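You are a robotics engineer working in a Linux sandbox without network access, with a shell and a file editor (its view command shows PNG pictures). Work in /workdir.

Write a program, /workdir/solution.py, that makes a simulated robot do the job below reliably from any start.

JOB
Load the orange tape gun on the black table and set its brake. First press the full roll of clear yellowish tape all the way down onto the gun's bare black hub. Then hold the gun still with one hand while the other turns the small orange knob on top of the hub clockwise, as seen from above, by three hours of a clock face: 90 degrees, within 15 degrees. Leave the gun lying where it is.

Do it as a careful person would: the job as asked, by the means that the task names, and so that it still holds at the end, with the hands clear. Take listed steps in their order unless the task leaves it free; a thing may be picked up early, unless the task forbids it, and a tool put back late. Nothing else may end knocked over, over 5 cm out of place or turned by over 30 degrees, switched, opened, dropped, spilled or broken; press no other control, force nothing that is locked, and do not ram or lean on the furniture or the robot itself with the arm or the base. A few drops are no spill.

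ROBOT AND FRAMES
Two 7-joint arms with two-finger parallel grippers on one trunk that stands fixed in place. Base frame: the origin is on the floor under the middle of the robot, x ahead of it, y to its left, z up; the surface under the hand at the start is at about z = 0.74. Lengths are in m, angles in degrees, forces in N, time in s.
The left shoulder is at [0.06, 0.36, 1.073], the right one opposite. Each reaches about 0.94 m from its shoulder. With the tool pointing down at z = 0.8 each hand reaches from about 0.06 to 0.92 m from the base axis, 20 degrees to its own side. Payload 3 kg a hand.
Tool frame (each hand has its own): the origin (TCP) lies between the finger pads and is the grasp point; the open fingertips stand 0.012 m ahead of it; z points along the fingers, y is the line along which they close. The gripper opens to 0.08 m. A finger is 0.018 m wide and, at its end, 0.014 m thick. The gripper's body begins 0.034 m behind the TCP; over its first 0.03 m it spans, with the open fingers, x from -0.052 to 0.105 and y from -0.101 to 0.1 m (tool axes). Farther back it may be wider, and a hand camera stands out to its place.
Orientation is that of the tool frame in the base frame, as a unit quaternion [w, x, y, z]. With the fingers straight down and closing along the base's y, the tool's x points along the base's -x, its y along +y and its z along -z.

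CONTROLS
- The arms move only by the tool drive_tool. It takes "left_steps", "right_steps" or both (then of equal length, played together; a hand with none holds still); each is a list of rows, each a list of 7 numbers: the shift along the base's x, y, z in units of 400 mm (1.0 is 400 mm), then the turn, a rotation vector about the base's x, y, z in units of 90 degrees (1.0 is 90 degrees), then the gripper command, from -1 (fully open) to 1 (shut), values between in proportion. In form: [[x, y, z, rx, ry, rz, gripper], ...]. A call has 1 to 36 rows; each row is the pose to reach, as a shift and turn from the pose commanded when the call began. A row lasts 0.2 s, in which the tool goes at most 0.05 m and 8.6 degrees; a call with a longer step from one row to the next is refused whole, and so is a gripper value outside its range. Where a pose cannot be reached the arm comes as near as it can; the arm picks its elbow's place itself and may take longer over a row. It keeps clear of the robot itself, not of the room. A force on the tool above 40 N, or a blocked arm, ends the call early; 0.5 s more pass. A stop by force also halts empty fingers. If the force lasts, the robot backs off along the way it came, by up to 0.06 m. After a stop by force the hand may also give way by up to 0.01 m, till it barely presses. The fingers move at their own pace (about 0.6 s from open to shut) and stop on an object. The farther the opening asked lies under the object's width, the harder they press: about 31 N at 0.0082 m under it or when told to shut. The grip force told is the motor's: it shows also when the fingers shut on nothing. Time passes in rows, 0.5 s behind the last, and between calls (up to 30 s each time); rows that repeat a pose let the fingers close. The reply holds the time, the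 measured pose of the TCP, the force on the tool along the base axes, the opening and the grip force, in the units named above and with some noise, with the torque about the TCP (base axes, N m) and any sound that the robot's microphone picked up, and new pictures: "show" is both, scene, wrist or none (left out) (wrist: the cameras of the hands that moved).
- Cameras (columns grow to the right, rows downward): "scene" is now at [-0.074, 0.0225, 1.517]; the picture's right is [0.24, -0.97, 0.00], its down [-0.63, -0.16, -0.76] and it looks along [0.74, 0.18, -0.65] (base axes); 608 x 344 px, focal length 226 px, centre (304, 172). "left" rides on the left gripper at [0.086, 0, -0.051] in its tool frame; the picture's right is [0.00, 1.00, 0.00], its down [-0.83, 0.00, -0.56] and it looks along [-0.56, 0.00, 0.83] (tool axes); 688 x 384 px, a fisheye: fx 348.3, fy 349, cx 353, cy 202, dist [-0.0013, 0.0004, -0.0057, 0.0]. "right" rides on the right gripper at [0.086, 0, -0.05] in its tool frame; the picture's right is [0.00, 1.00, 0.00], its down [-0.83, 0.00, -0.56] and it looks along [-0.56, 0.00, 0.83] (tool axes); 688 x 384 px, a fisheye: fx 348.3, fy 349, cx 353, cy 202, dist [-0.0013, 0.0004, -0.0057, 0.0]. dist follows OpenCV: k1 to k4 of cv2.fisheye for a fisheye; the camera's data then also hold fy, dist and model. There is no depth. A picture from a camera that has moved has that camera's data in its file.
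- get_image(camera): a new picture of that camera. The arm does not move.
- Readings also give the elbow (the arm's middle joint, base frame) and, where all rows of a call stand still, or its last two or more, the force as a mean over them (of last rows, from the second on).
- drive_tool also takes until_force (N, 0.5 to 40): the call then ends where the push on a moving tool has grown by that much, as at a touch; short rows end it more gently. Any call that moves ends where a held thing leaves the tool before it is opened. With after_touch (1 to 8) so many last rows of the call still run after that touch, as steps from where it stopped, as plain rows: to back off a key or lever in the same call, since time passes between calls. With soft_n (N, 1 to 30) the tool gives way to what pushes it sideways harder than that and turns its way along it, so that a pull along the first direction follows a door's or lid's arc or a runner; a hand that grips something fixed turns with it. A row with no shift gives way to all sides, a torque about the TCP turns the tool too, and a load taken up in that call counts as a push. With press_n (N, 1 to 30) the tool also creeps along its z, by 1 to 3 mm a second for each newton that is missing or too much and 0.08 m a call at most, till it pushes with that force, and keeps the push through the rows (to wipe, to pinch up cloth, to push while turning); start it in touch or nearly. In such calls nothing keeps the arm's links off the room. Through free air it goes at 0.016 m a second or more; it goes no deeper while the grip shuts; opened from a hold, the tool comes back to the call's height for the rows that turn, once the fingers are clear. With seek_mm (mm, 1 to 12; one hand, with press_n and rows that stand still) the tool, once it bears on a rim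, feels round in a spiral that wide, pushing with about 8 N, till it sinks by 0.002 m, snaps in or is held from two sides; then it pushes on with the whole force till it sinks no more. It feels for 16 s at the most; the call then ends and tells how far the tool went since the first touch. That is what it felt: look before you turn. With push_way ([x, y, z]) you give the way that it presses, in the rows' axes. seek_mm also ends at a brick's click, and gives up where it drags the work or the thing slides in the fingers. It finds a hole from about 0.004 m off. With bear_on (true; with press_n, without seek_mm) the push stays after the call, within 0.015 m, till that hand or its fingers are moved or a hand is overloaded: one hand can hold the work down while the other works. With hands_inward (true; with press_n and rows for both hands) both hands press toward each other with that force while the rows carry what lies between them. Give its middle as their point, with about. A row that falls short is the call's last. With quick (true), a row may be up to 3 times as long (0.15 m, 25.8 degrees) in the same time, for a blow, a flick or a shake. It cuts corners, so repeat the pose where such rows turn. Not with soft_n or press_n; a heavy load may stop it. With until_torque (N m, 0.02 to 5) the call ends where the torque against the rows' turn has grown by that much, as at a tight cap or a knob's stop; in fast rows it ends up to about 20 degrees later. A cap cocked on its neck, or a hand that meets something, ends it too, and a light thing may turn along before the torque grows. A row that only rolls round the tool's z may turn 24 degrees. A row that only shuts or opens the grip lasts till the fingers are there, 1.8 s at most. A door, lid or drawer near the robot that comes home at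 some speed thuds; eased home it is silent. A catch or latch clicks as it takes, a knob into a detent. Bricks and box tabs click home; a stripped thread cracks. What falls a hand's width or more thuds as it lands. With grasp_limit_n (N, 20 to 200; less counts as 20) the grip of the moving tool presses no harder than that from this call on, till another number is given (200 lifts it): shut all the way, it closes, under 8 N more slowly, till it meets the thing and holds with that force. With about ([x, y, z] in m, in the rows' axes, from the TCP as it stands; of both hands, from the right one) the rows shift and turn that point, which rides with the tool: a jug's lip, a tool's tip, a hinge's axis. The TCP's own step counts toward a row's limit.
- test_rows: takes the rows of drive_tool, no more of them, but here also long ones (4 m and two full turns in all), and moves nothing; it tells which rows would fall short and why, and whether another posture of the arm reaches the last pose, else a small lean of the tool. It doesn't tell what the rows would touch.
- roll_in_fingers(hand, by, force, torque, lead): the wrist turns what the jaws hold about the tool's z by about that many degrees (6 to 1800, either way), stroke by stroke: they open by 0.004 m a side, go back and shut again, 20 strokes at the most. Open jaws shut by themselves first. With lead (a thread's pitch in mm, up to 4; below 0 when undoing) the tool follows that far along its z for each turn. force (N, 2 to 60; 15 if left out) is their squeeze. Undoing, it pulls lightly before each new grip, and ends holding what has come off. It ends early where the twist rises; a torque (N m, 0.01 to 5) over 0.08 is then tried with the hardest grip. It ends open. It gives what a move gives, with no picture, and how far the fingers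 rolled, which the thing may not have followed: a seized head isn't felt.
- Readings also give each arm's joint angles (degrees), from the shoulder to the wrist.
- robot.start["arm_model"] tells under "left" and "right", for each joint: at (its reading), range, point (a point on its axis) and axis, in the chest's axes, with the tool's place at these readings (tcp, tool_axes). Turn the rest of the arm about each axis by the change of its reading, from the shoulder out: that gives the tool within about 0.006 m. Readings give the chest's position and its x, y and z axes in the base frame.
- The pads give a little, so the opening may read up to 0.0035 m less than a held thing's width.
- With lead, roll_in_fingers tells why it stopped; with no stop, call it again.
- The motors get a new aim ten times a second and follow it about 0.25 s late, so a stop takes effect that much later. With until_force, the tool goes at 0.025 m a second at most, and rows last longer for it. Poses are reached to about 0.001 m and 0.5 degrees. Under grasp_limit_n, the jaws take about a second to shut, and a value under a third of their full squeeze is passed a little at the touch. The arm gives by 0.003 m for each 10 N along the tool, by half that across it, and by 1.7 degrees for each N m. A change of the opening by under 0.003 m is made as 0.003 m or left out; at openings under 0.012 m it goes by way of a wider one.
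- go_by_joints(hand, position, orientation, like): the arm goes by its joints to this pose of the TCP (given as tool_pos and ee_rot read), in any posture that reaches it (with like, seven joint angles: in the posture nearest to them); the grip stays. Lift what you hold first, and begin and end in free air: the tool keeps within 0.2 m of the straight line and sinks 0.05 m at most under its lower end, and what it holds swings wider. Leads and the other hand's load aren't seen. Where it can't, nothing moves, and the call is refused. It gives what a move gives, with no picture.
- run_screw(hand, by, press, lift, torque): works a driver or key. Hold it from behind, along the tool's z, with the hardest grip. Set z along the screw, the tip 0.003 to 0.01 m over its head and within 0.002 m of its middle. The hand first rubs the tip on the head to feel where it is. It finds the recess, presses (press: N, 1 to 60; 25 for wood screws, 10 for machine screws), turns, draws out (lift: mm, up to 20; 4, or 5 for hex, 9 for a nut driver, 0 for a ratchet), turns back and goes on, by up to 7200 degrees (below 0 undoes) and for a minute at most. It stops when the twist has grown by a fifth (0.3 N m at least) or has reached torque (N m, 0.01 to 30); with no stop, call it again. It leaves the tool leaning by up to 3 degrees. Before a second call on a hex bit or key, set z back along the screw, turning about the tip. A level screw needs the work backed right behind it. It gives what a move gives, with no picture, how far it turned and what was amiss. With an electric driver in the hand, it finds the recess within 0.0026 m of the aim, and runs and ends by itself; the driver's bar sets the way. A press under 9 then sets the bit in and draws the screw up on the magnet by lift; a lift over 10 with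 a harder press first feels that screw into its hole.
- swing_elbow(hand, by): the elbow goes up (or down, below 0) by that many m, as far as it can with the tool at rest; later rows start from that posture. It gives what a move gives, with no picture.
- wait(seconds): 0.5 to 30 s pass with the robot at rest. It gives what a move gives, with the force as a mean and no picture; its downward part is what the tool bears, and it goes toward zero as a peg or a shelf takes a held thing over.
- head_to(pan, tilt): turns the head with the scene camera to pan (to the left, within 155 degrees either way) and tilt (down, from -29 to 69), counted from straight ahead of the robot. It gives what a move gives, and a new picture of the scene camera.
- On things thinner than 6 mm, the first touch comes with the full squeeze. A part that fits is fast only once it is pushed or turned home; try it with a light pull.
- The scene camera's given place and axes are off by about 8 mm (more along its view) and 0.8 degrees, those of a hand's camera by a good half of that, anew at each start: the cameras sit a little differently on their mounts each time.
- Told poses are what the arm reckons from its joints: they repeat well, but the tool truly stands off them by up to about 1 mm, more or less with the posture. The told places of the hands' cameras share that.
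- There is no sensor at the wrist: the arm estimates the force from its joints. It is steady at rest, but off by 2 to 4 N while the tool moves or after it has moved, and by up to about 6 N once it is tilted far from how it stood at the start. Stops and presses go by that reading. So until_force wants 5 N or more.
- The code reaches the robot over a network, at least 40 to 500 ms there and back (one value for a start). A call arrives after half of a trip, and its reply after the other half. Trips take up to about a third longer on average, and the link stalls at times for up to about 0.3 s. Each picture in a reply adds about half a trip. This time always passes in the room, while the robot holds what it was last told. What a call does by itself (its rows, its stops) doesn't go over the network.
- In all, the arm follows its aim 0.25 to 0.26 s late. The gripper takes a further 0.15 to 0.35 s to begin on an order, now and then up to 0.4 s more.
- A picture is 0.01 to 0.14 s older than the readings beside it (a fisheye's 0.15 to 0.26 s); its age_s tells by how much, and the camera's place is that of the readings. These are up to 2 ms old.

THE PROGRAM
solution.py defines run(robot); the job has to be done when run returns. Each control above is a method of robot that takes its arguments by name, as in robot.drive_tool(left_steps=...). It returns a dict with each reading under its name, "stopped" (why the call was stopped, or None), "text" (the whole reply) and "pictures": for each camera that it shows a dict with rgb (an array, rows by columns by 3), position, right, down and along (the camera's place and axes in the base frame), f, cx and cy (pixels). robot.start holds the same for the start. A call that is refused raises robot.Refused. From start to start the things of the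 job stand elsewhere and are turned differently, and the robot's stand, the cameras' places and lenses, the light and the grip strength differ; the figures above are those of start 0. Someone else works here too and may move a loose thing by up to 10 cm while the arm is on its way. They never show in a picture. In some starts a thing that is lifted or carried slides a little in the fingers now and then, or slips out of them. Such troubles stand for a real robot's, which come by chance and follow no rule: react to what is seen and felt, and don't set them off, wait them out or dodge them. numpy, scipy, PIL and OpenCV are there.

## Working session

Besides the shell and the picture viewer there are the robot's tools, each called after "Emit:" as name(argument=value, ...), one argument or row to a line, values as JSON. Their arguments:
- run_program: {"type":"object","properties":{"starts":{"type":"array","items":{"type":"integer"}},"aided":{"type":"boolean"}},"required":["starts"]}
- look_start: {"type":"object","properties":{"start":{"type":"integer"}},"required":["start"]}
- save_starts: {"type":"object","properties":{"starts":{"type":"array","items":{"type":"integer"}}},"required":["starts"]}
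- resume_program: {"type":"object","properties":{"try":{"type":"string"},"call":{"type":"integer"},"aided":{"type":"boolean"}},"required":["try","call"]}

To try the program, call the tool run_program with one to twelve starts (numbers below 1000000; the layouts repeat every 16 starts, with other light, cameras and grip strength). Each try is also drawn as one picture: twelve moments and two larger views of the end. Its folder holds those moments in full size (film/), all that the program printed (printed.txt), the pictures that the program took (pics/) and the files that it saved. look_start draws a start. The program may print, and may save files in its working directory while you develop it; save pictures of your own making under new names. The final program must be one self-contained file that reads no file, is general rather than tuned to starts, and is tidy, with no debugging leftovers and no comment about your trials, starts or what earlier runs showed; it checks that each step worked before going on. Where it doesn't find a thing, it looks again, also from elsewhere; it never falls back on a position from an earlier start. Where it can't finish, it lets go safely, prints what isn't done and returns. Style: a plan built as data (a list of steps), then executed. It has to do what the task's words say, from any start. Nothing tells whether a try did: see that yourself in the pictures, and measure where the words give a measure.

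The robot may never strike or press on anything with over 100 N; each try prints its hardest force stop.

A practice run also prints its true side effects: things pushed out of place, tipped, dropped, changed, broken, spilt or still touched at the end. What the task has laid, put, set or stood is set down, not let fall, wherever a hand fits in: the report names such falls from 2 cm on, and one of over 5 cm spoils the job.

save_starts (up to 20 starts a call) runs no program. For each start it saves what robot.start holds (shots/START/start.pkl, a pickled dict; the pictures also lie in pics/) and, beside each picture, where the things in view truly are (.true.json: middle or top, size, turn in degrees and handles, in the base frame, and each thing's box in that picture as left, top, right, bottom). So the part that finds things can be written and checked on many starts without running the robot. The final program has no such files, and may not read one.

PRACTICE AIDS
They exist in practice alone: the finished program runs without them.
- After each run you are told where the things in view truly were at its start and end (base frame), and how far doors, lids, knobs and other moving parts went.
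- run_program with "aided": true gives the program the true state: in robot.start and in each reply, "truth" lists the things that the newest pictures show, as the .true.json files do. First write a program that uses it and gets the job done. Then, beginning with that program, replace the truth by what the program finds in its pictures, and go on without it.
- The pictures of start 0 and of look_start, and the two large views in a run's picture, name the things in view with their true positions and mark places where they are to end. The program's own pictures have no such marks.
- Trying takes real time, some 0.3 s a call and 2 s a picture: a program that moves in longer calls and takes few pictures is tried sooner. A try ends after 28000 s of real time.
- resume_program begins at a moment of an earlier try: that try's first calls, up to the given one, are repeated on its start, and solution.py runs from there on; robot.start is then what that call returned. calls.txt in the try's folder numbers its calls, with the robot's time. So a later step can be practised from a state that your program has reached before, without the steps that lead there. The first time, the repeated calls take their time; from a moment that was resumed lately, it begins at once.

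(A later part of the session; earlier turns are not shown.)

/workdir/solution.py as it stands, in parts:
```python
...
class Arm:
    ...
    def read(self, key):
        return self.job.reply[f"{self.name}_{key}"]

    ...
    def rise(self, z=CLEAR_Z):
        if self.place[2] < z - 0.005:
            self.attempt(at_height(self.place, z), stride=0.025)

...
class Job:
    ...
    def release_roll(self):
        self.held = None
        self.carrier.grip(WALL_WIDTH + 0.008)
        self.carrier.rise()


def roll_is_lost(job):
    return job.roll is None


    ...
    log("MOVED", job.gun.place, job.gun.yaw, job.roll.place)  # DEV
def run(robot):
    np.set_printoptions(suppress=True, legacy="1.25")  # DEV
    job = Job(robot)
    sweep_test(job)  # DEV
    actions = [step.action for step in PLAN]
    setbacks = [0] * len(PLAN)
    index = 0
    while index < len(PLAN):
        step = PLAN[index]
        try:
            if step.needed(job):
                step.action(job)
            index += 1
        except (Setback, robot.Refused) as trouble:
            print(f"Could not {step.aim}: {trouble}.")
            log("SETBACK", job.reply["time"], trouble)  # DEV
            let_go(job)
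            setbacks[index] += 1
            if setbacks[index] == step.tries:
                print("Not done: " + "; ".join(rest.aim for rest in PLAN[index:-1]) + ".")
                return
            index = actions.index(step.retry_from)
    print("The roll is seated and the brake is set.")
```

```bash
cd /workdir && for s in 2 14; do echo == $s; cat runs/020_start$s/log.txt | cut -c1-200 | grep -v '^survey ' | sed 's/array//g' | head -44; done
```

```text
== 2
sweep ['scene', 'right', 'left'] tape gun [(([0.595, 0.186, 0.751]), 0.87), (([0.593, 0.169, 0.748]), 0.99), (([0.597, 0.172, 0.732]), 1.0)]
sweep ['scene', 'right', 'left'] tape roll [(([ 0.752, -0.15 ,  0.758]), 1.0), (([ 0.767, -0.16 ,  0.745]), 1.0), (([ 0.769, -0.154,  0.734]), 0.99)]
sweep ['left', 'right', 'scene'] tape gun [(([0.597, 0.173, 0.732]), 1.0), (([0.594, 0.17 , 0.748]), 0.99), (([0.595, 0.185, 0.751]), 0.89)]
sweep ['left', 'right', 'scene'] tape roll [(([ 0.77 , -0.155,  0.733]), 0.99), (([ 0.767, -0.16 ,  0.745]), 1.0), (([ 0.754, -0.149,  0.757]), 1.0)]
sweep ['left'] tape gun [(([0.593, 0.175, 0.733]), 0.9)]
sweep ['left'] tape roll [(([ 0.318, -0.14 ,  0.745]), 0.2)]
sweep ['left'] tape gun [(([0.597, 0.172, 0.731]), 1.0)]
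sweep ['left'] tape roll [(([ 0.77 , -0.156,  0.732]), 0.98)]
sweep ['left'] tape gun [(([0.596, 0.173, 0.73 ]), 1.0)]
sweep ['left'] tape roll [(([ 0.768, -0.157,  0.73 ]), 0.99)]
sweep ['right'] tape gun [(([0.595, 0.175, 0.749]), 0.73)]
sweep ['right'] tape roll [(([ 0.77 , -0.156,  0.744]), 1.0)]
sweep ['right'] tape gun [(([0.594, 0.17 , 0.748]), 1.0)]
sweep ['right'] tape roll [(([ 0.768, -0.159,  0.745]), 0.99)]
sweep ['right'] tape gun [(([0.595, 0.171, 0.747]), 1.0)]
sweep ['right'] tape roll [(([ 0.769, -0.159,  0.744]), 1.0)]
sweep ['scene'] tape gun [(([0.603, 0.189, 0.757]), 0.94)]
sweep ['scene'] tape roll [(([ 0.766, -0.148,  0.76 ]), 1.0)]
sweep ['scene'] tape gun [(([0.592, 0.179, 0.752]), 0.88)]
sweep ['scene'] tape roll [(([ 0.76 , -0.157,  0.75 ]), 1.0)]
spot tape gun [0.59  0.179 0.754] 2 [0.87, 0.9, 0.9]
spot tape roll [ 0.758 -0.157  0.751] 1 [0.3, 1.0, 1.0]
surveyed 6 [0.5961 0.172  0.74  ] 0.39 0.0008
roll right [ 0.7673 -0.1582  0.74  ] 0.0 0 0 0.68
roll low [ 0.7677 -0.1588  0.7402] 0.94 [ 0.7215 -0.1716  0.7872]
held [ 0.0001 -0.0475  0.0475] [-0.0008 -0.0471  0.0473] 0.9 0.94
handle right [ 0.0001  0.0002 -0.0003] 0.95
SETBACK 77.2 test give-up
lump [ 0.54  -0.095  0.798] 0.51
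resting [ 0.543  -0.0891  0.7754] 0.2 -82 0.97
gun left [0.5957 0.1726 0.7399] 0.31 1.0
roll left [ 0.5427 -0.0882  0.74  ] 0.0 10 0 0.62
roll low [ 0.5431 -0.0883  0.7408] 0.8 [ 0.5025 -0.0616  0.787 ]
held [-0.0005  0.0482  0.0474] [0.0014 0.0468 0.0461] 0.6 0.84
handle left [-0.0009  0.0007 -0.    ] 0.98
lowered [ 0.0004 -0.0005  0.0412] [0.55   0.1637 0.8272] [-1.7, -1.6, -1.5] 0.0205
gun left [0.595  0.1703 0.74  ] 1.19 1.0
on hub [0.5952 0.1705 0.7468] 0.2 1.0
pressed True [0.5955 0.1702 0.8306] [-3.1, 1.6, 0.8]
gun left [0.5961 0.1705 0.7401] 1.08 0.99
pinch 0.8388 [-0.      0.0002 -0.0038]
pinched 0.0583 44.4 [0.2, -0.6, 0.5]
gun left [0.5967 0.1705 0.7402] 1.4 0.9
knob [0.5969 0.1704 0.8282] 0.022 [-2.6, -0.8, -1.2] [-0.28, -0.08, 0.07]
== 14
sweep ['scene', 'right', 'left'] tape gun [(([0.634, 0.026, 0.741]), 0.79), (([0.641, 0.019, 0.74 ]), 0.99), (([0.649, 0.016, 0.745]), 0.99)]
sweep ['scene', 'right', 'left'] tape roll [(([ 0.796, -0.307,  0.755]), 0.97), (([ 0.829, -0.322,  0.736]), 1.0), (([ 0.837, -0.322,  0.751]), 0.93)]
sweep ['left', 'right', 'scene'] tape gun [(([0.649, 0.015, 0.744]), 1.0), (([0.641, 0.019, 0.74 ]), 0.99), (([0.633, 0.025, 0.742]), 0.76)]
sweep ['left', 'right', 'scene'] tape roll [(([ 0.838, -0.324,  0.75 ]), 0.93), (([ 0.828, -0.322,  0.737]), 0.99), (([ 0.798, -0.307,  0.753]), 0.96)]
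sweep ['left'] tape gun [(([0.645, 0.019, 0.747]), 0.84)]
sweep ['left'] tape roll [(([0.804, 0.496, 0.74 ]), 0.15)]
sweep ['left'] tape gun [(([0.647, 0.016, 0.745]), 0.97)]
sweep ['left'] tape roll [(([ 0.834, -0.32 ,  0.753]), 0.8)]
sweep ['left'] tape gun [(([0.643, 0.018, 0.744]), 0.99)]
sweep ['left'] tape roll [(([ 0.832, -0.322,  0.746]), 0.92)]
sweep ['right'] tape gun [(([0.641, 0.016, 0.739]), 0.94)]
sweep ['right'] tape roll [(([ 0.829, -0.324,  0.735]), 0.55)]
sweep ['right'] tape gun [(([0.643, 0.019, 0.739]), 1.0)]
sweep ['right'] tape roll [(([ 0.829, -0.323,  0.736]), 0.99)]
sweep ['right'] tape gun [(([0.644, 0.017, 0.739]), 0.98)]
sweep ['right'] tape roll [(([ 0.828, -0.323,  0.739]), 1.0)]
sweep ['scene'] tape gun [(([0.638, 0.029, 0.742]), 0.84)]
sweep ['scene'] tape roll [(([ 0.797, -0.303,  0.757]), 0.98)]
sweep ['scene'] tape gun [(([0.634, 0.022, 0.739]), 0.83)]
sweep ['scene'] tape roll [(([ 0.803, -0.312,  0.748]), 0.99)]
spot tape gun [0.646 0.013 0.737] 1 [0.81, 0.91, 0.83]
spot tape roll [ 0.834 -0.326  0.735] 0 [0.3, 1.0, 0.99]
surveyed 6 [0.6472 0.0219 0.74  ] 0.08 0.0007
roll right [ 0.8331 -0.3196  0.74  ] 0.0 0 0 0.73
roll low [ 0.8328 -0.3193  0.7406] 0.88 [ 0.7854 -0.3218  0.7871]
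held [-0.0006 -0.0479  0.0474] [-0.0007 -0.0475  0.0466] 0.3 0.94
handle right [ 0.0005  0.0006 -0.0002] 0.97
SETBACK 92.5 test give-up
lump [ 0.59  -0.245  0.798] 0.44
resting [ 0.595  -0.2417  0.7758] 0.4 108 1.0
gun left [0.6473 0.022  0.7401] 0.13 1.0
roll right [ 0.5944 -0.2416  0.74  ] 0.0 0 0 0.5
roll low [ 0.5943 -0.2408  0.7406] 0.94 [ 0.547  -0.2517  0.7872]
held [ 0.0005 -0.0484  0.0475] [ 0.003  -0.0475  0.0567] 3.6 0.93
handle right [-0.0001 -0.0004 -0.0003] 0.96
lowered [ 0.   -0.    0.03] [0.6004 0.0143 0.8268] [-0.1, 0.0, -2.4] 0.0207
gun left [0.6469 0.0209 0.7398] 0.92 1.0
on hub [0.6469 0.0219 0.7464] 0.3 0.99
pressed True [0.6477 0.0204 0.8307] [-1.0, -0.2, 3.0]
gun left [0.6477 0.0201 0.7401] 0.9 0.98
pinch 0.839 [ 0.0003 -0.0003 -0.0035]
pinched 0.0581 34.5 [1.2, 2.6, -1.4]
gun left [0.649  0.0202 0.7396] 1.62 0.88
knob [0.6493 0.0198 0.8286] 0.0222 [-1.4, -0.6, 0.8] [0.1, -0.04, 0.1]
```

```bash
cd /workdir && cp dev/solution_019.py dev/master.py && python3 - <<'EOF'
src = open('dev/master.py').read()
src = src.replace('''        self.carrier.rise()


def roll_is_lost(job):''', '''        self.carrier.rise()


# ---------------------------------------------------------------- when a step is needed

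def roll_is_lost(job):''')
src = src.replace('''def run(robot):
''', '''def run(robot):
    """Work through the plan. After a setback, let go safely and take it up again, till a step has had its tries."""
''')
open('dev/master.py', 'w').write(src)
EOF
cat > dev/strip.py <<'EOF'
"""Makes solution.py from dev/master.py and lists names that are never used."""
import ast, collections
text = "".join(l for l in open("/workdir/dev/master.py") if not l.rstrip().endswith("# DEV"))
open("/workdir/solution.py", "w").write(text)
tree = ast.parse(text)
loads = collections.Counter()
for node in ast.walk(tree):
    if isinstance(node, ast.Name) and isinstance(node.ctx, ast.Load): loads[node.id] += 1
    if isinstance(node, ast.Attribute) and isinstance(node.ctx, ast.Load): loads[node.attr] += 1
for node in ast.walk(tree):
    if isinstance(node, (ast.FunctionDef, ast.ClassDef)) and not loads[node.name] and not node.name.startswith("__"): print("unused def", node.name)
    if isinstance(node, ast.Attribute) and isinstance(node.ctx, ast.Store) and not loads[node.attr]: print("unused attr", node.attr)
    if isinstance(node, (ast.Import, ast.ImportFrom)):
        for a in node.names:
            if not loads[a.asname or a.name]: print("unused import", a.name)
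for node in tree.body:
    if isinstance(node, ast.Assign):
        for n in ast.walk(node):
            if isinstance(n, ast.Name) and isinstance(n.ctx, ast.Store) and not loads[n.id]: print("unused const", n.id)
for fn in ast.walk(tree):
    if isinstance(fn, ast.FunctionDef):
        used = {n.id for n in ast.walk(fn) if isinstance(n, ast.Name) and isinstance(n.ctx, ast.Load)}
        for n in ast.walk(fn):
            if isinstance(n, ast.Name) and isinstance(n.ctx, ast.Store) and n.id not in used and n.id != "_": print("unused local", fn.name, n.id)
        for a in fn.args.args:
            if a.arg not in used and a.arg != "self": print("unused arg", fn.name, a.arg)
print(len(text.splitlines()), "lines; longest", max(map(len, text.splitlines())))
EOF
python3 dev/strip.py && python3 -c "import solution" && grep -n -i -E 'log\(|DEV|truth|open\(|test|trial|start [0-9]' solution.py; tail -50 solution.py; awk 'length>125{print FILENAME": "FNR": "length}' solution.py
```

```text
unused def run
974 lines; longest 123
    job.right.park()
    job.left.park()


# ---------------------------------------------------------------- the plan

class Step(NamedTuple):
    aim: str
    action: Callable
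    tries: int
    retry_from: Callable  # where the plan is taken up again after a setback
    needed: Callable = lambda job: True


PLAN = [
    Step("find the gun and the roll", survey, 3, survey),
    Step("find the roll again", find_roll_again, 2, find_roll_again, roll_is_lost),
    Step("stand the roll up", stand_roll_up, 4, find_roll_again, roll_is_on_its_side),
    Step("pick up the roll", pick_roll, 6, find_roll_again, roll_is_off_hub),
    Step("set the roll on the hub", mount_roll, 6, find_roll_again, roll_is_off_hub),
    Step("see the roll on the hub", inspect_hub, 5, find_roll_again, roll_is_lost),
    Step("ease the roll upright", level_roll, 5, find_roll_again, roll_is_askew),
    Step("press the roll all the way down", press_roll, 3, find_roll_again),
    Step("hold the gun still", hold_gun, 4, hold_gun),
    Step("turn the knob by a quarter turn", turn_knob, 3, hold_gun),
    Step("take the hands away", clear_hands, 2, clear_hands),
]


def run(robot):
    """Work through the plan. After a setback, let go safely and take it up again, till a step has had its tries."""
    job = Job(robot)
    actions = [step.action for step in PLAN]
    setbacks = [0] * len(PLAN)
    index = 0
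    while index < len(PLAN):
        step = PLAN[index]
        try:
            if step.needed(job):
                step.action(job)
            index += 1
        except (Setback, robot.Refused) as trouble:
            print(f"Could not {step.aim}: {trouble}.")
            let_go(job)
            setbacks[index] += 1
            if setbacks[index] == step.tries:
                print("Not done: " + "; ".join(rest.aim for rest in PLAN[index:-1]) + ".")
                return
            index = actions.index(step.retry_from)
    print("The roll is seated and the brake is set.")
```

```bash
cd /workdir && sed -i 's/for rest in PLAN\[index:-1\])/for rest in PLAN[index:])/' dev/master.py && python3 dev/strip.py && python3 -c "import solution" && cp solution.py dev/clean_021.py
```

```text
unused def run
974 lines; longest 123
```

Emit:
run_program(
  starts=[48,49,50,51,52,53,54,55,56,57,58,59],
)

```text
start 48: the program ran to its end; ended at 189 s after 98 calls; force stops 0; side effects: none; picture: runs/021_start48/film.png
truly, at the start (base frame, m): clear tape roll middle [0.812, -0.285, 0.776], turned -54.0 degrees; orange tape gun hub top [0.647, 0.122, 0.746], turned -90.0 degrees; orange tape gun middle [0.737, 0.084, 0.782], turned -90.0 degrees; orange gun brake knob middle [0.647, 0.122, 0.823], turned to 0.0 degrees (shut 0.0, open 180.0); orange gun wiper middle [0.646, 0.003, 0.782], turned to 0.0 degrees (shut -20.0, open 50.0); orange gun hub spring middle [0.665, 0.153, 0.778], slid to -0.0 (shut 0.0, open 0.004); orange gun hub middle [0.647, 0.121, 0.777], turned to -0.0 degrees (shut 0.0, open 360.0); orange gun roller middle [0.711, 0.024, 0.782], turned to -0.0 degrees (shut 0.0, open 360.0); clear tape end middle [0.776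, -0.24, 0.776], turned to 0.0 degrees (shut 0.0, open 140.0); orange gun tape guide middle [0.738, 0.042, 0.786], turned to -0.2 degrees (shut 0.0, open 38.0)
truly, at the end (base frame, m): clear tape roll middle [0.646, 0.122, 0.782], turned -57.0 degrees; orange tape gun middle [0.735, 0.084, 0.782], turned -89.0 degrees; orange gun brake knob middle [0.645, 0.121, 0.823], turned to 90.0 degrees (shut 0.0, open 180.0)
truly, parts that move: orange gun brake knob turns from 0 (shut) to 180 (open) degrees: 0 at the start, 0 to 90 on the way, 90 at the end; orange gun wiper turns from -20 (shut) to 50 (open) degrees: 0 at the start, 0 to 0 on the way, 0 at the end; orange gun hub spring slides from 0 (shut) to 4 (open) mm: -0 at the start, -0 to 1.7 on the way, 1.6 at the end; orange gun hub turns from 0 (shut) to 360 (open) degrees: -0 at the start, -0 to 2.8 on the way, 2.6 at the end; orange gun roller turns from 0 (shut) to 360 (open) degrees: -0 at the start, -0.1 to -0 on the way, -0.1 at the end; clear tape end turns from 0 (shut) to 140 (open) degrees: 0 at the start, 0 to 0 on the way, 0 at the end; orange gun tape guide turns from 0 (shut) to 38 (open) degrees: -0.2 at the start, -0.2 to -0.2 on the way, -0.2 at the end; eighth clear tape length turns from 0 (shut) to 140 (open) degrees: 0 at the start, 0 to 0 on the way, 0 at the end
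Could not set the roll on the hub: the roll slipped out of the fingers.
Could not set the roll on the hub: the roll slipped out of the fingers.
The roll is seated and the brake is set.

start 49: the program ran to its end; ended at 144 s after 65 calls; force stops 0; side effects: none; picture: runs/021_start49/film.png
truly, at the start (base frame, m): clear tape roll middle [0.547, -0.162, 0.776], turned 98.0 degrees; orange tape gun hub top [0.597, 0.072, 0.746], turned -90.0 degrees; orange tape gun middle [0.687, 0.034, 0.782], turned -90.0 degrees; orange gun brake knob middle [0.597, 0.072, 0.823], turned to 0.0 degrees (shut 0.0, open 180.0); first clear tape length middle [0.529, -0.108, 0.776], turned to -0.0 degrees (shut 0.0, open 140.0); third clear tape length middle [0.497, -0.135, 0.776], turned to 0.0 degrees (shut 0.0, open 140.0); second clear tape length middle [0.51, -0.118, 0.776], turned to -0.0 degrees (shut 0.0, open 140.0); orange gun wiper middle [0.596, -0.047, 0.782], turned to 0.0 degrees (shut -20.0, open 50.0); orange gun roller middle [0.661, -0.026, 0.782], turned to -0.0 degrees (shut 0.0, open 360.0); orange gun tape guide middle [0.688, -0.008, 0.786], turned to -0.2 degrees (shut 0.0, open 38.0)
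truly, at the end (base frame, m): clear tape roll middle [0.597, 0.071, 0.782], turned 87.0 degrees; orange tape gun middle [0.687, 0.034, 0.782], turned -89.0 degrees; orange gun brake knob middle [0.597, 0.07, 0.823], turned to 89.9 degrees (shut 0.0, open 180.0)
truly, parts that move: orange gun brake knob turns from 0 (shut) to 180 (open) degrees: 0 at the start, 0 to 89.9 on the way, 89.9 at the end; first clear tape length turns from 0 (shut) to 140 (open) degrees: -0 at the start, -0.1 to -0 on the way, -0 at the end; third clear tape length turns from 0 (shut) to 140 (open) degrees: 0 at the start, 0 to 0 on the way, 0 at the end; second clear tape length turns from 0 (shut) to 140 (open) degrees: -0 at the start, -0 to -0 on the way, -0 at the end; orange gun wiper turns from -20 (shut) to 50 (open) degrees: 0 at the start, 0 to 0 on the way, -0 at the end; orange gun roller turns from 0 (shut) to 360 (open) degrees: -0 at the start, -0.1 to -0 on the way, -0.1 at the end; orange gun tape guide turns from 0 (shut) to 38 (open) degrees: -0.2 at the start, -0.2 to -0.2 on the way, -0.2 at the end; orange gun hub turns from 0 (shut) to 360 (open) degrees: -0 at the start, -0 to 0.6 on the way, 0.6 at the end
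The roll is seated and the brake is set.

start 50: the program ran to its end; ended at 144 s after 63 calls; force stops 0; side effects: none; picture: runs/021_start50/film.png
truly, at the start (base frame, m): clear tape roll middle [0.768, -0.159, 0.776], turned -103.0 degrees; orange tape gun hub top [0.597, 0.172, 0.746], turned -90.0 degrees; orange tape gun middle [0.687, 0.134, 0.782], turned -90.0 degrees; orange gun brake knob middle [0.597, 0.172, 0.823], turned to 0.0 degrees (shut 0.0, open 180.0); orange gun hub spring middle [0.615, 0.203, 0.778], slid to -0.0 (shut 0.0, open 0.004); orange gun hub middle [0.597, 0.171, 0.777], turned to -0.0 degrees (shut 0.0, open 360.0); clear tape end middle [0.778, -0.103, 0.776], turned to 0.0 degrees (shut 0.0, open 140.0); orange gun tape guide middle [0.688, 0.092, 0.786], turned to -0.2 degrees (shut 0.0, open 38.0); orange gun roller middle [0.661, 0.074, 0.782], turned to -0.0 degrees (shut 0.0, open 360.0); orange gun wiper middle [0.596, 0.053, 0.782], turned to 0.0 degrees (shut -20.0, open 50.0)
truly, at the end (base frame, m): clear tape roll middle [0.589, 0.167, 0.782], turned -114.0 degrees; orange tape gun middle [0.68, 0.134, 0.782], turned -87.0 degrees; orange gun brake knob middle [0.589, 0.167, 0.823], turned to 90.3 degrees (shut 0.0, open 180.0)
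truly, parts that move: orange gun brake knob turns from 0 (shut) to 180 (open) degrees: 0 at the start, 0 to 90.3 on the way, 90.3 at the end; orange gun hub spring slides from 0 (shut) to 4 (open) mm: -0 at the start, -0 to 2.6 on the way, 2.1 at the end; orange gun hub turns from 0 (shut) to 360 (open) degrees: -0 at the start, -0.8 to -0 on the way, -0.8 at the end; clear tape end turns from 0 (shut) to 140 (open) degrees: 0 at the start, 0 to 0 on the way, 0 at the end; orange gun tape guide turns from 0 (shut) to 38 (open) degrees: -0.2 at the start, -0.2 to -0.2 on the way, -0.2 at the end; orange gun roller turns from 0 (shut) to 360 (open) degrees: -0 at the start, -0.1 to -0 on the way, -0.1 at the end; orange gun wiper turns from -20 (shut) to 50 (open) degrees: 0 at the start, 0 to 0 on the way, 0 at the end; eighth clear tape length turns from 0 (shut) to 140 (open) degrees: 0 at the start, 0 to 0 on the way, 0 at the end
The roll is seated and the brake is set.

start 51: the program ran to its end; ended at 142 s after 61 calls; force stops 0; side effects: none; picture: runs/021_start51/film.png
truly, at the start (base frame, m): clear tape roll middle [0.44, 0.019, 0.776], turned -109.0 degrees; orange tape gun hub top [0.647, 0.222, 0.746], turned -90.0 degrees; orange tape gun middle [0.737, 0.184, 0.782], turned -90.0 degrees; orange gun brake knob middle [0.647, 0.222, 0.823], turned to 0.0 degrees (shut 0.0, open 180.0); clear tape end middle [0.456, 0.074, 0.776], turned to 0.0 degrees (shut 0.0, open 140.0); orange gun wiper middle [0.646, 0.104, 0.782], turned to 0.0 degrees (shut -20.0, open 50.0); orange gun hub middle [0.647, 0.221, 0.777], turned to -0.0 degrees (shut 0.0, open 360.0); orange gun hub spring middle [0.665, 0.253, 0.778], slid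 to -0.0 (shut 0.0, open 0.004); orange gun roller middle [0.711, 0.124, 0.782], turned to -0.0 degrees (shut 0.0, open 360.0)
truly, at the end (base frame, m): clear tape roll middle [0.647, 0.221, 0.782], turned -58.0 degrees; orange tape gun middle [0.738, 0.184, 0.782], turned -89.0 degrees; orange gun brake knob middle [0.647, 0.22, 0.823], turned to 89.7 degrees (shut 0.0, open 180.0)
truly, parts that move: orange gun brake knob turns from 0 (shut) to 180 (open) degrees: 0 at the start, 0 to 89.7 on the way, 89.7 at the end; clear tape end turns from 0 (shut) to 140 (open) degrees: 0 at the start, 0 to 0 on the way, 0 at the end; orange gun wiper turns from -20 (shut) to 50 (open) degrees: 0 at the start, 0 to 0 on the way, 0 at the end; orange gun hub turns from 0 (shut) to 360 (open) degrees: -0 at the start, -0 to 1.7 on the way, 1 at the end; orange gun hub spring slides from 0 (shut) to 4 (open) mm: -0 at the start, -0 to 1.7 on the way, 1.6 at the end; orange gun roller turns from 0 (shut) to 360 (open) degrees: -0 at the start, -0.1 to -0 on the way, -0.1 at the end; orange gun tape guide turns from 0 (shut) to 38 (open) degrees: -0.2 at the start, -0.2 to -0.2 on the way, -0.2 at the end; seventh clear tape length turns from 0 (shut) to 140 (open) degrees: 0 at the start, 0 to 0 on the way, 0 at the end
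The roll is seated and the brake is set.

start 52: the program ran to its end; ended at 158 s after 78 calls; force stops 0; side effects: none; picture: runs/021_start52/film.png
truly, at the start (base frame, m): clear tape roll middle [0.482, 0.067, 0.776], turned 19.0 degrees; orange tape gun hub top [0.647, 0.172, 0.746], turned -90.0 degrees; orange tape gun middle [0.737, 0.134, 0.782], turned -90.0 degrees; orange gun brake knob middle [0.647, 0.172, 0.823], turned to 0.0 degrees (shut 0.0, open 180.0); fifth clear tape length middle [0.457, 0.119, 0.776], turned to -0.0 degrees (shut 0.0, open 140.0); fourth clear tape length middle [0.478, 0.124, 0.776], turned to 0.0 degrees (shut 0.0, open 140.0); sixth clear tape length middle [0.44, 0.106, 0.776], turned to 0.0 degrees (shut 0.0, open 140.0); seventh clear tape length middle [0.428, 0.088, 0.776], turned to 0.0 degrees (shut 0.0, open 140.0); orange gun wiper middle [0.646, 0.053, 0.782], turned to 0.0 degrees (shut -20.0, open 50.0); orange gun roller middle [0.711, 0.074, 0.782], turned to -0.0 degrees (shut 0.0, open 360.0); orange gun tape guide middle [0.738, 0.092, 0.786], turned to -0.2 degrees (shut 0.0, open 38.0); orange gun hub middle [0.647, 0.171, 0.777], turned to -0.0 degrees (shut 0.0, open 360.0); orange gun hub spring middle [0.665, 0.203, 0.778], slid to -0.0 (shut 0.0, open 0.004)
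truly, at the end (base frame, m): clear tape roll middle [0.65, 0.175, 0.782], turned 63.0 degrees; orange tape gun middle [0.739, 0.134, 0.782], turned -91.0 degrees; orange gun brake knob middle [0.649, 0.174, 0.823], turned to 89.6 degrees (shut 0.0, open 180.0)
truly, parts that move: orange gun brake knob turns from 0 (shut) to 180 (open) degrees: 0 at the start, 0 to 89.6 on the way, 89.6 at the end; fifth clear tape length turns from 0 (shut) to 140 (open) degrees: -0 at the start, -0 to -0 on the way, -0 at the end; fourth clear tape length turns from 0 (shut) to 140 (open) degrees: 0 at the start, -0.1 to 0 on the way, -0 at the end; sixth clear tape length turns from 0 (shut) to 140 (open) degrees: 0 at the start, 0 to 0 on the way, -0 at the end; seventh clear tape length turns from 0 (shut) to 140 (open) degrees: 0 at the start, 0 to 0 on the way, 0 at the end; orange gun wiper turns from -20 (shut) to 50 (open) degrees: 0 at the start, 0 to 0 on the way, 0 at the end; orange gun roller turns from 0 (shut) to 360 (open) degrees: -0 at the start, -0.1 to -0 on the way, -0.1 at the end; orange gun tape guide turns from 0 (shut) to 38 (open) degrees: -0.2 at the start, -0.2 to -0.2 on the way, -0.2 at the end
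Could not set the roll on the hub: the roll slipped out of the fingers.
The roll is seated and the brake is set.

start 53: the program ran to its end; ended at 123 s after 63 calls; force stops 0; side effects: none; picture: runs/021_start53/film.png
truly, at the start (base frame, m): clear tape roll middle [0.731, -0.245, 0.776], turned -60.0 degrees; orange tape gun hub top [0.597, 0.122, 0.746], turned -90.0 degrees; orange tape gun middle [0.687, 0.084, 0.782], turned -90.0 degrees; orange gun brake knob middle [0.597, 0.122, 0.823], turned to 0.0 degrees (shut 0.0, open 180.0); orange gun hub spring middle [0.615, 0.153, 0.778], slid to -0.0 (shut 0.0, open 0.004); clear tape end middle [0.7, -0.197, 0.776], turned to 0.0 degrees (shut 0.0, open 140.0); eighth clear tape length middle [0.72, -0.189, 0.776], turned to 0.0 degrees (shut 0.0, open 140.0); orange gun wiper middle [0.596, 0.003, 0.782], turned to 0.0 degrees (shut -20.0, open 50.0); orange gun hub middle [0.597, 0.121, 0.777], turned to -0.0 degrees (shut 0.0, open 360.0); seventh clear tape length middle [0.742, -0.189, 0.776], turned to 0.0 degrees (shut 0.0, open 140.0); sixth clear tape length middle [0.762, -0.196, 0.776], turned to 0.0 degrees (shut 0.0, open 140.0); orange gun roller middle [0.661, 0.024, 0.782], turned to -0.0 degrees (shut 0.0, open 360.0); orange gun tape guide middle [0.688, 0.042, 0.786], turned to -0.2 degrees (shut 0.0, open 38.0)
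truly, at the end (base frame, m): clear tape roll middle [0.594, 0.122, 0.782], turned -62.0 degrees; orange tape gun middle [0.684, 0.084, 0.782], turned -89.0 degrees; orange gun brake knob middle [0.594, 0.121, 0.823], turned to 90.1 degrees (shut 0.0, open 180.0)
truly, parts that move: orange gun brake knob turns from 0 (shut) to 180 (open) degrees: 0 at the start, 0 to 90.1 on the way, 90.1 at the end; orange gun hub spring slides from 0 (shut) to 4 (open) mm: -0 at the start, -0 to 2 on the way, 1.6 at the end; clear tape end turns from 0 (shut) to 140 (open) degrees: 0 at the start, 0 to 0 on the way, 0 at the end; eighth clear tape length turns from 0 (shut) to 140 (open) degrees: 0 at the start, 0 to 0 on the way, 0 at the end; orange gun wiper turns from -20 (shut) to 50 (open) degrees: 0 at the start, 0 to 0 on the way, 0 at the end; orange gun hub turns from 0 (shut) to 360 (open) degrees: -0 at the start, -2.4 to -0 on the way, -2.4 at the end; seventh clear tape length turns from 0 (shut) to 140 (open) degrees: 0 at the start, 0 to 0 on the way, 0 at the end; sixth clear tape length turns from 0 (shut) to 140 (open) degrees: 0 at the start, 0 to 0 on the way, 0 at the end
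The roll is seated and the brake is set.

start 54: the program ran to its end; ended at 164 s after 80 calls; force stops 0; side effects: none; picture: runs/021_start54/film.png
truly, at the start (base frame, m): clear tape roll middle [0.537, -0.214, 0.776], turned -147.0 degrees; orange tape gun hub top [0.547, 0.122, 0.746], turned -90.0 degrees; orange tape gun middle [0.637, 0.084, 0.782], turned -90.0 degrees; orange gun brake knob middle [0.547, 0.122, 0.823], turned to 0.0 degrees (shut 0.0, open 180.0); clear tape end middle [0.583, -0.18, 0.776], turned to 0.0 degrees (shut 0.0, open 140.0); orange gun hub spring middle [0.565, 0.153, 0.778], slid to -0.0 (shut 0.0, open 0.004); orange gun wiper middle [0.546, 0.004, 0.782], turned to 0.0 degrees (shut -20.0, open 50.0); orange gun roller middle [0.611, 0.024, 0.782], turned to -0.0 degrees (shut 0.0, open 360.0); orange gun tape guide middle [0.638, 0.042, 0.786], turned to -0.2 degrees (shut 0.0, open 38.0); orange gun hub middle [0.547, 0.121, 0.777], turned to -0.0 degrees (shut 0.0, open 360.0)
truly, at the end (base frame, m): clear tape roll middle [0.549, 0.122, 0.782], turned -152.0 degrees; orange tape gun middle [0.639, 0.084, 0.782], turned -90.0 degrees; orange gun brake knob middle [0.549, 0.121, 0.823], turned to 89.7 degrees (shut 0.0, open 180.0)
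truly, parts that move: orange gun brake knob turns from 0 (shut) to 180 (open) degrees: 0 at the start, 0 to 89.7 on the way, 89.7 at the end; clear tape end turns from 0 (shut) to 140 (open) degrees: 0 at the start, 0 to 0 on the way, 0 at the end; orange gun hub spring slides from 0 (shut) to 4 (open) mm: -0 at the start, -0 to 1.9 on the way, 1.6 at the end; orange gun wiper turns from -20 (shut) to 50 (open) degrees: 0 at the start, 0 to 0 on the way, 0 at the end; orange gun roller turns from 0 (shut) to 360 (open) degrees: -0 at the start, -0.1 to -0 on the way, -0.1 at the end; orange gun tape guide turns from 0 (shut) to 38 (open) degrees: -0.2 at the start, -0.2 to -0.2 on the way, -0.2 at the end; orange gun hub turns from 0 (shut) to 360 (open) degrees: -0 at the start, -2 to -0 on the way, -1.9 at the end; eighth clear tape length turns from 0 (shut) to 140 (open) degrees: 0 at the start, 0 to 0 on the way, 0 at the end
Could not set the roll on the hub: the roll slipped out of the fingers.
The roll is seated and the brake is set.

start 55: the program ran to its end; ended at 144 s after 63 calls; force stops 0; side effects: none; picture: runs/021_start55/film.png
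truly, at the start (base frame, m): clear tape roll middle [0.674, -0.091, 0.776], turned -81.0 degrees; orange tape gun hub top [0.747, 0.122, 0.746], turned -90.0 degrees; orange tape gun middle [0.837, 0.084, 0.782], turned -90.0 degrees; orange gun brake knob middle [0.747, 0.122, 0.823], turned to 0.0 degrees (shut 0.0, open 180.0); clear tape end middle [0.662, -0.035, 0.776], turned to 0.0 degrees (shut 0.0, open 140.0); eighth clear tape length middle [0.684, -0.034, 0.776], turned to 0.0 degrees (shut 0.0, open 140.0); orange gun wiper middle [0.746, 0.004, 0.782], turned to 0.0 degrees (shut -20.0, open 50.0); orange gun roller middle [0.811, 0.024, 0.782], turned to -0.0 degrees (shut 0.0, open 360.0)
truly, at the end (base frame, m): clear tape roll middle [0.747, 0.121, 0.782], turned -36.0 degrees; orange tape gun middle [0.837, 0.084, 0.782], turned -89.0 degrees; orange gun brake knob middle [0.747, 0.121, 0.823], turned to 89.8 degrees (shut 0.0, open 180.0)
truly, parts that move: orange gun brake knob turns from 0 (shut) to 180 (open) degrees: 0 at the start, 0 to 89.8 on the way, 89.8 at the end; clear tape end turns from 0 (shut) to 140 (open) degrees: 0 at the start, 0 to 0 on the way, 0 at the end; eighth clear tape length turns from 0 (shut) to 140 (open) degrees: 0 at the start, 0 to 0 on the way, 0 at the end; orange gun wiper turns from -20 (shut) to 50 (open) degrees: 0 at the start, 0 to 0 on the way, 0 at the end; orange gun roller turns from 0 (shut) to 360 (open) degrees: -0 at the start, -0.1 to -0 on the way, -0.1 at the end; orange gun hub turns from 0 (shut) to 360 (open) degrees: -0 at the start, -0.2 to -0 on the way, -0.2 at the end; orange gun hub spring slides from 0 (shut) to 4 (open) mm: -0 at the start, -0 to 2.4 on the way,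 2.3 at the end; orange gun tape guide turns from 0 (shut) to 38 (open) degrees: -0.2 at the start, -0.2 to -0.2 on the way, -0.2 at the end
The roll is seated and the brake is set.

start 56: the program ran to its end; ended at 118 s after 62 calls; force stops 0; side effects: none; picture: runs/021_start56/film.png
truly, at the start (base frame, m): clear tape roll middle [0.497, -0.092, 0.776], turned 34.0 degrees; orange tape gun hub top [0.597, 0.172, 0.746], turned -90.0 degrees; orange tape gun middle [0.687, 0.134, 0.782], turned -90.0 degrees; orange gun brake knob middle [0.597, 0.172, 0.823], turned to 0.0 degrees (shut 0.0, open 180.0); first clear tape length middle [0.538, -0.052, 0.776], turned to -0.0 degrees (shut 0.0, open 140.0); second clear tape length middle [0.52, -0.039, 0.776], turned to -0.0 degrees (shut 0.0, open 140.0); orange gun wiper middle [0.596, 0.054, 0.782], turned to 0.0 degrees (shut -20.0, open 50.0); third clear tape length middle [0.499, -0.035, 0.776], turned to 0.0 degrees (shut 0.0, open 140.0); orange gun roller middle [0.661, 0.074, 0.782], turned to -0.0 degrees (shut 0.0, open 360.0); fourth clear tape length middle [0.478, -0.038, 0.776], turned to 0.0 degrees (shut 0.0, open 140.0); orange gun tape guide middle [0.688, 0.092, 0.786], turned to -0.2 degrees (shut 0.0, open 38.0); fifth clear tape length middle [0.46, -0.048, 0.776], turned to -0.0 degrees (shut 0.0, open 140.0); orange gun hub spring middle [0.615, 0.203, 0.778], slid to -0.0 (shut 0.0, open 0.004); sixth clear tape length middle [0.446, -0.065, 0.776], turned to 0.0 degrees (shut 0.0, open 140.0); orange gun hub middle [0.597, 0.171, 0.777], turned to -0.0 degrees (shut 0.0, open 360.0)
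truly, at the end (base frame, m): clear tape roll middle [0.597, 0.17, 0.782], turned 90.0 degrees; orange tape gun middle [0.688, 0.134, 0.782], turned -89.0 degrees; orange gun brake knob middle [0.597, 0.17, 0.823], turned to 90.1 degrees (shut 0.0, open 180.0)
truly, parts that move: orange gun brake knob turns from 0 (shut) to 180 (open) degrees: 0 at the start, 0 to 90.2 on the way, 90.1 at the end; first clear tape length turns from 0 (shut) to 140 (open) degrees: -0 at the start, -0.1 to -0 on the way, 0 at the end; second clear tape length turns from 0 (shut) to 140 (open) degrees: -0 at the start, -0.1 to -0 on the way, 0 at the end; orange gun wiper turns from -20 (shut) to 50 (open) degrees: 0 at the start, 0 to 0 on the way, 0 at the end; third clear tape length turns from 0 (shut) to 140 (open) degrees: 0 at the start, 0 to 0 on the way, 0 at the end; orange gun roller turns from 0 (shut) to 360 (open) degrees: -0 at the start, -0.1 to -0 on the way, -0.1 at the end; fourth clear tape length turns from 0 (shut) to 140 (open) degrees: 0 at the start, 0 to 0 on the way, -0 at the end; orange gun tape guide turns from 0 (shut) to 38 (open) degrees: -0.2 at the start, -0.2 to -0.2 on the way, -0.2 at the end
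The roll is seated and the brake is set.

start 57: the program ran to its end; ended at 153 s after 78 calls; force stops 0; side effects: none; picture: runs/021_start57/film.png
truly, at the start (base frame, m): clear tape roll middle [0.471, -0.171, 0.776], turned 134.0 degrees; orange tape gun hub top [0.597, 0.072, 0.746], turned -90.0 degrees; orange tape gun middle [0.687, 0.034, 0.782], turned -90.0 degrees; orange gun brake knob middle [0.597, 0.072, 0.823], turned to 0.0 degrees (shut 0.0, open 180.0); first clear tape length middle [0.424, -0.138, 0.776], turned to -0.0 degrees (shut 0.0, open 140.0); orange gun hub spring middle [0.615, 0.103, 0.778], slid to -0.0 (shut 0.0, open 0.004); orange gun wiper middle [0.596, -0.047, 0.782], turned to 0.0 degrees (shut -20.0, open 50.0); orange gun hub middle [0.597, 0.071, 0.777], turned to -0.0 degrees (shut 0.0, open 360.0)
truly, at the end (base frame, m): clear tape roll middle [0.599, 0.073, 0.782], turned -164.0 degrees; orange tape gun middle [0.689, 0.034, 0.782], turned -90.0 degrees; orange gun brake knob middle [0.599, 0.072, 0.823], turned to 89.3 degrees (shut 0.0, open 180.0)
truly, parts that move: orange gun brake knob turns from 0 (shut) to 180 (open) degrees: 0 at the start, 0 to 89.4 on the way, 89.3 at the end; first clear tape length turns from 0 (shut) to 140 (open) degrees: -0 at the start, -0 to -0 on the way, -0 at the end; orange gun hub spring slides from 0 (shut) to 4 (open) mm: -0 at the start, -0 to 1.7 on the way, 1.6 at the end; orange gun wiper turns from -20 (shut) to 50 (open) degrees: 0 at the start, 0 to 0 on the way, 0 at the end; orange gun hub turns from 0 (shut) to 360 (open) degrees: -0 at the start, -0 to 1.2 on the way, 1.1 at the end; orange gun tape guide turns from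 0 (shut) to 38 (open) degrees: -0.2 at the start, -0.2 to -0.2 on the way, -0.2 at the end; orange gun roller turns from 0 (shut) to 360 (open) degrees: -0 at the start, -0.1 to -0 on the way, -0.1 at the end; clear tape end turns from 0 (shut) to 140 (open) degrees: 0 at the start, 0 to 0 on the way, 0 at the end
Could not set the roll on the hub: the roll slipped out of the fingers.
The roll is seated and the brake is set.

start 58: the program ran to its end; ended at 128 s after 62 calls; force stops 0; side effects: none; picture: runs/021_start58/film.png
truly, at the start (base frame, m): clear tape roll middle [0.59, -0.08, 0.776], turned -156.0 degrees; orange tape gun hub top [0.597, 0.222, 0.746], turned -90.0 degrees; orange tape gun middle [0.687, 0.184, 0.782], turned -90.0 degrees; orange gun brake knob middle [0.597, 0.222, 0.823], turned to 0.0 degrees (shut 0.0, open 180.0); orange gun wiper middle [0.596, 0.103, 0.782], turned to 0.0 degrees (shut -20.0, open 50.0); orange gun hub spring middle [0.615, 0.253, 0.778], slid to -0.0 (shut 0.0, open 0.004); orange gun roller middle [0.661, 0.124, 0.782], turned to -0.0 degrees (shut 0.0, open 360.0); orange gun hub middle [0.597, 0.221, 0.777], turned to -0.0 degrees (shut 0.0, open 360.0); orange gun tape guide middle [0.688, 0.142, 0.786], turned to -0.2 degrees (shut 0.0, open 38.0)
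truly, at the end (base frame, m): clear tape roll middle [0.597, 0.221, 0.782], turned -102.0 degrees; orange tape gun middle [0.687, 0.183, 0.782], turned -90.0 degrees; orange gun brake knob middle [0.597, 0.221, 0.823], turned to 89.8 degrees (shut 0.0, open 180.0)
truly, parts that move: orange gun brake knob turns from 0 (shut) to 180 (open) degrees: 0 at the start, 0 to 89.8 on the way, 89.8 at the end; orange gun wiper turns from -20 (shut) to 50 (open) degrees: 0 at the start, 0 to 0 on the way, 0 at the end; orange gun hub spring slides from 0 (shut) to 4 (open) mm: -0 at the start, -0 to 2.4 on the way, 1.6 at the end; orange gun roller turns from 0 (shut) to 360 (open) degrees: -0 at the start, -0.1 to -0 on the way, -0.1 at the end; orange gun hub turns from 0 (shut) to 360 (open) degrees: -0 at the start, -0.2 to 2.8 on the way, 2.8 at the end; orange gun tape guide turns from 0 (shut) to 38 (open) degrees: -0.2 at the start, -0.2 to -0.2 on the way, -0.2 at the end; clear tape end turns from 0 (shut) to 140 (open) degrees: 0 at the start, 0 to 0 on the way, 0 at the end; eighth clear tape length turns from 0 (shut) to 140 (open) degrees: 0 at the start, 0 to 0 on the way, 0 at the end
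The roll is seated and the brake is set.

start 59: the program ran to its end; ended at 158 s after 79 calls; force stops 0; side effects: none; picture: runs/021_start59/film.png
truly, at the start (base frame, m): clear tape roll middle [0.57, -0.158, 0.776], turned -95.0 degrees; orange tape gun hub top [0.647, 0.072, 0.746], turned -90.0 degrees; orange tape gun middle [0.737, 0.034, 0.782], turned -90.0 degrees; orange gun brake knob middle [0.647, 0.072, 0.823], turned to 0.0 degrees (shut 0.0, open 180.0); clear tape end middle [0.572, -0.101, 0.776], turned to 0.0 degrees (shut 0.0, open 140.0); eighth clear tape length middle [0.593, -0.105, 0.776], turned to 0.0 degrees (shut 0.0, open 140.0); orange gun wiper middle [0.646, -0.046, 0.782], turned to 0.0 degrees (shut -20.0, open 50.0); orange gun hub spring middle [0.665, 0.103, 0.778], slid to -0.0 (shut 0.0, open 0.004); orange gun hub middle [0.647, 0.071, 0.777], turned to -0.0 degrees (shut 0.0, open 360.0)
truly, at the end (base frame, m): clear tape roll middle [0.647, 0.073, 0.782], turned -31.0 degrees; orange tape gun middle [0.736, 0.035, 0.782], turned -90.0 degrees; orange gun brake knob middle [0.646, 0.073, 0.823], turned to 89.8 degrees (shut 0.0, open 180.0)
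truly, parts that move: orange gun brake knob turns from 0 (shut) to 180 (open) degrees: 0 at the start, 0 to 89.8 on the way, 89.8 at the end; clear tape end turns from 0 (shut) to 140 (open) degrees: 0 at the start, 0 to 0 on the way, 0 at the end; eighth clear tape length turns from 0 (shut) to 140 (open) degrees: 0 at the start, 0 to 0 on the way, 0 at the end; orange gun wiper turns from -20 (shut) to 50 (open) degrees: 0 at the start, -0.2 to 0.1 on the way, -0 at the end; orange gun hub spring slides from 0 (shut) to 4 (open) mm: -0 at the start, -0 to 1.8 on the way, 1.6 at the end; orange gun hub turns from 0 (shut) to 360 (open) degrees: -0 at the start, -1.4 to -0 on the way, -1.4 at the end; orange gun tape guide turns from 0 (shut) to 38 (open) degrees: -0.2 at the start, -0.2 to -0.2 on the way, -0.2 at the end; orange gun roller turns from 0 (shut) to 360 (open) degrees: -0 at the start, -0.1 to -0 on the way, -0.1 at the end
Could not set the roll on the hub: the roll slipped out of the fingers.
The roll is seated and the brake is set.
```

```bash
cd /workdir && ls runs/021_start48 && sed -n 18,50p runs/021_start48/calls.txt | cut -c1-210; for s in 52 54 57 59; do echo == $s; grep -n -B2 -i 'left the tool' runs/021_start$s/calls.txt | cut -c1-230; done
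```

```text
calls.txt
film
film.png
pics
printed.txt
solution.py
18 36.7 s drive_tool
19 36.8 s get_image
20 38.5 s drive_tool
21 39.8 s drive_tool
22 41.5 s drive_tool
23 45.0 s drive_tool
24 45.0 s get_image
25 45.2 s get_image
26 45.4 s get_image
27 48.7 s drive_tool
28 48.8 s get_image
29 52.4 s drive_tool
30 56.0 s drive_tool
31 56.1 s get_image
32 59.8 s drive_tool
33 63.4 s drive_tool
34 63.5 s get_image
35 65.3 s drive_tool
36 68.2 s drive_tool
37 68.3 s get_image
38 70.4 s drive_tool
39 71.9 s drive_tool
40 73.7 s drive_tool
41 77.1 s drive_tool
42 77.2 s get_image
43 77.3 s get_image
44 77.5 s get_image
45 80.8 s drive_tool
46 80.9 s get_image
47 84.3 s drive_tool
48 88.0 s drive_tool
49 88.1 s get_image
50 91.8 s drive_tool
== 52
== 54
== 57
== 59
```

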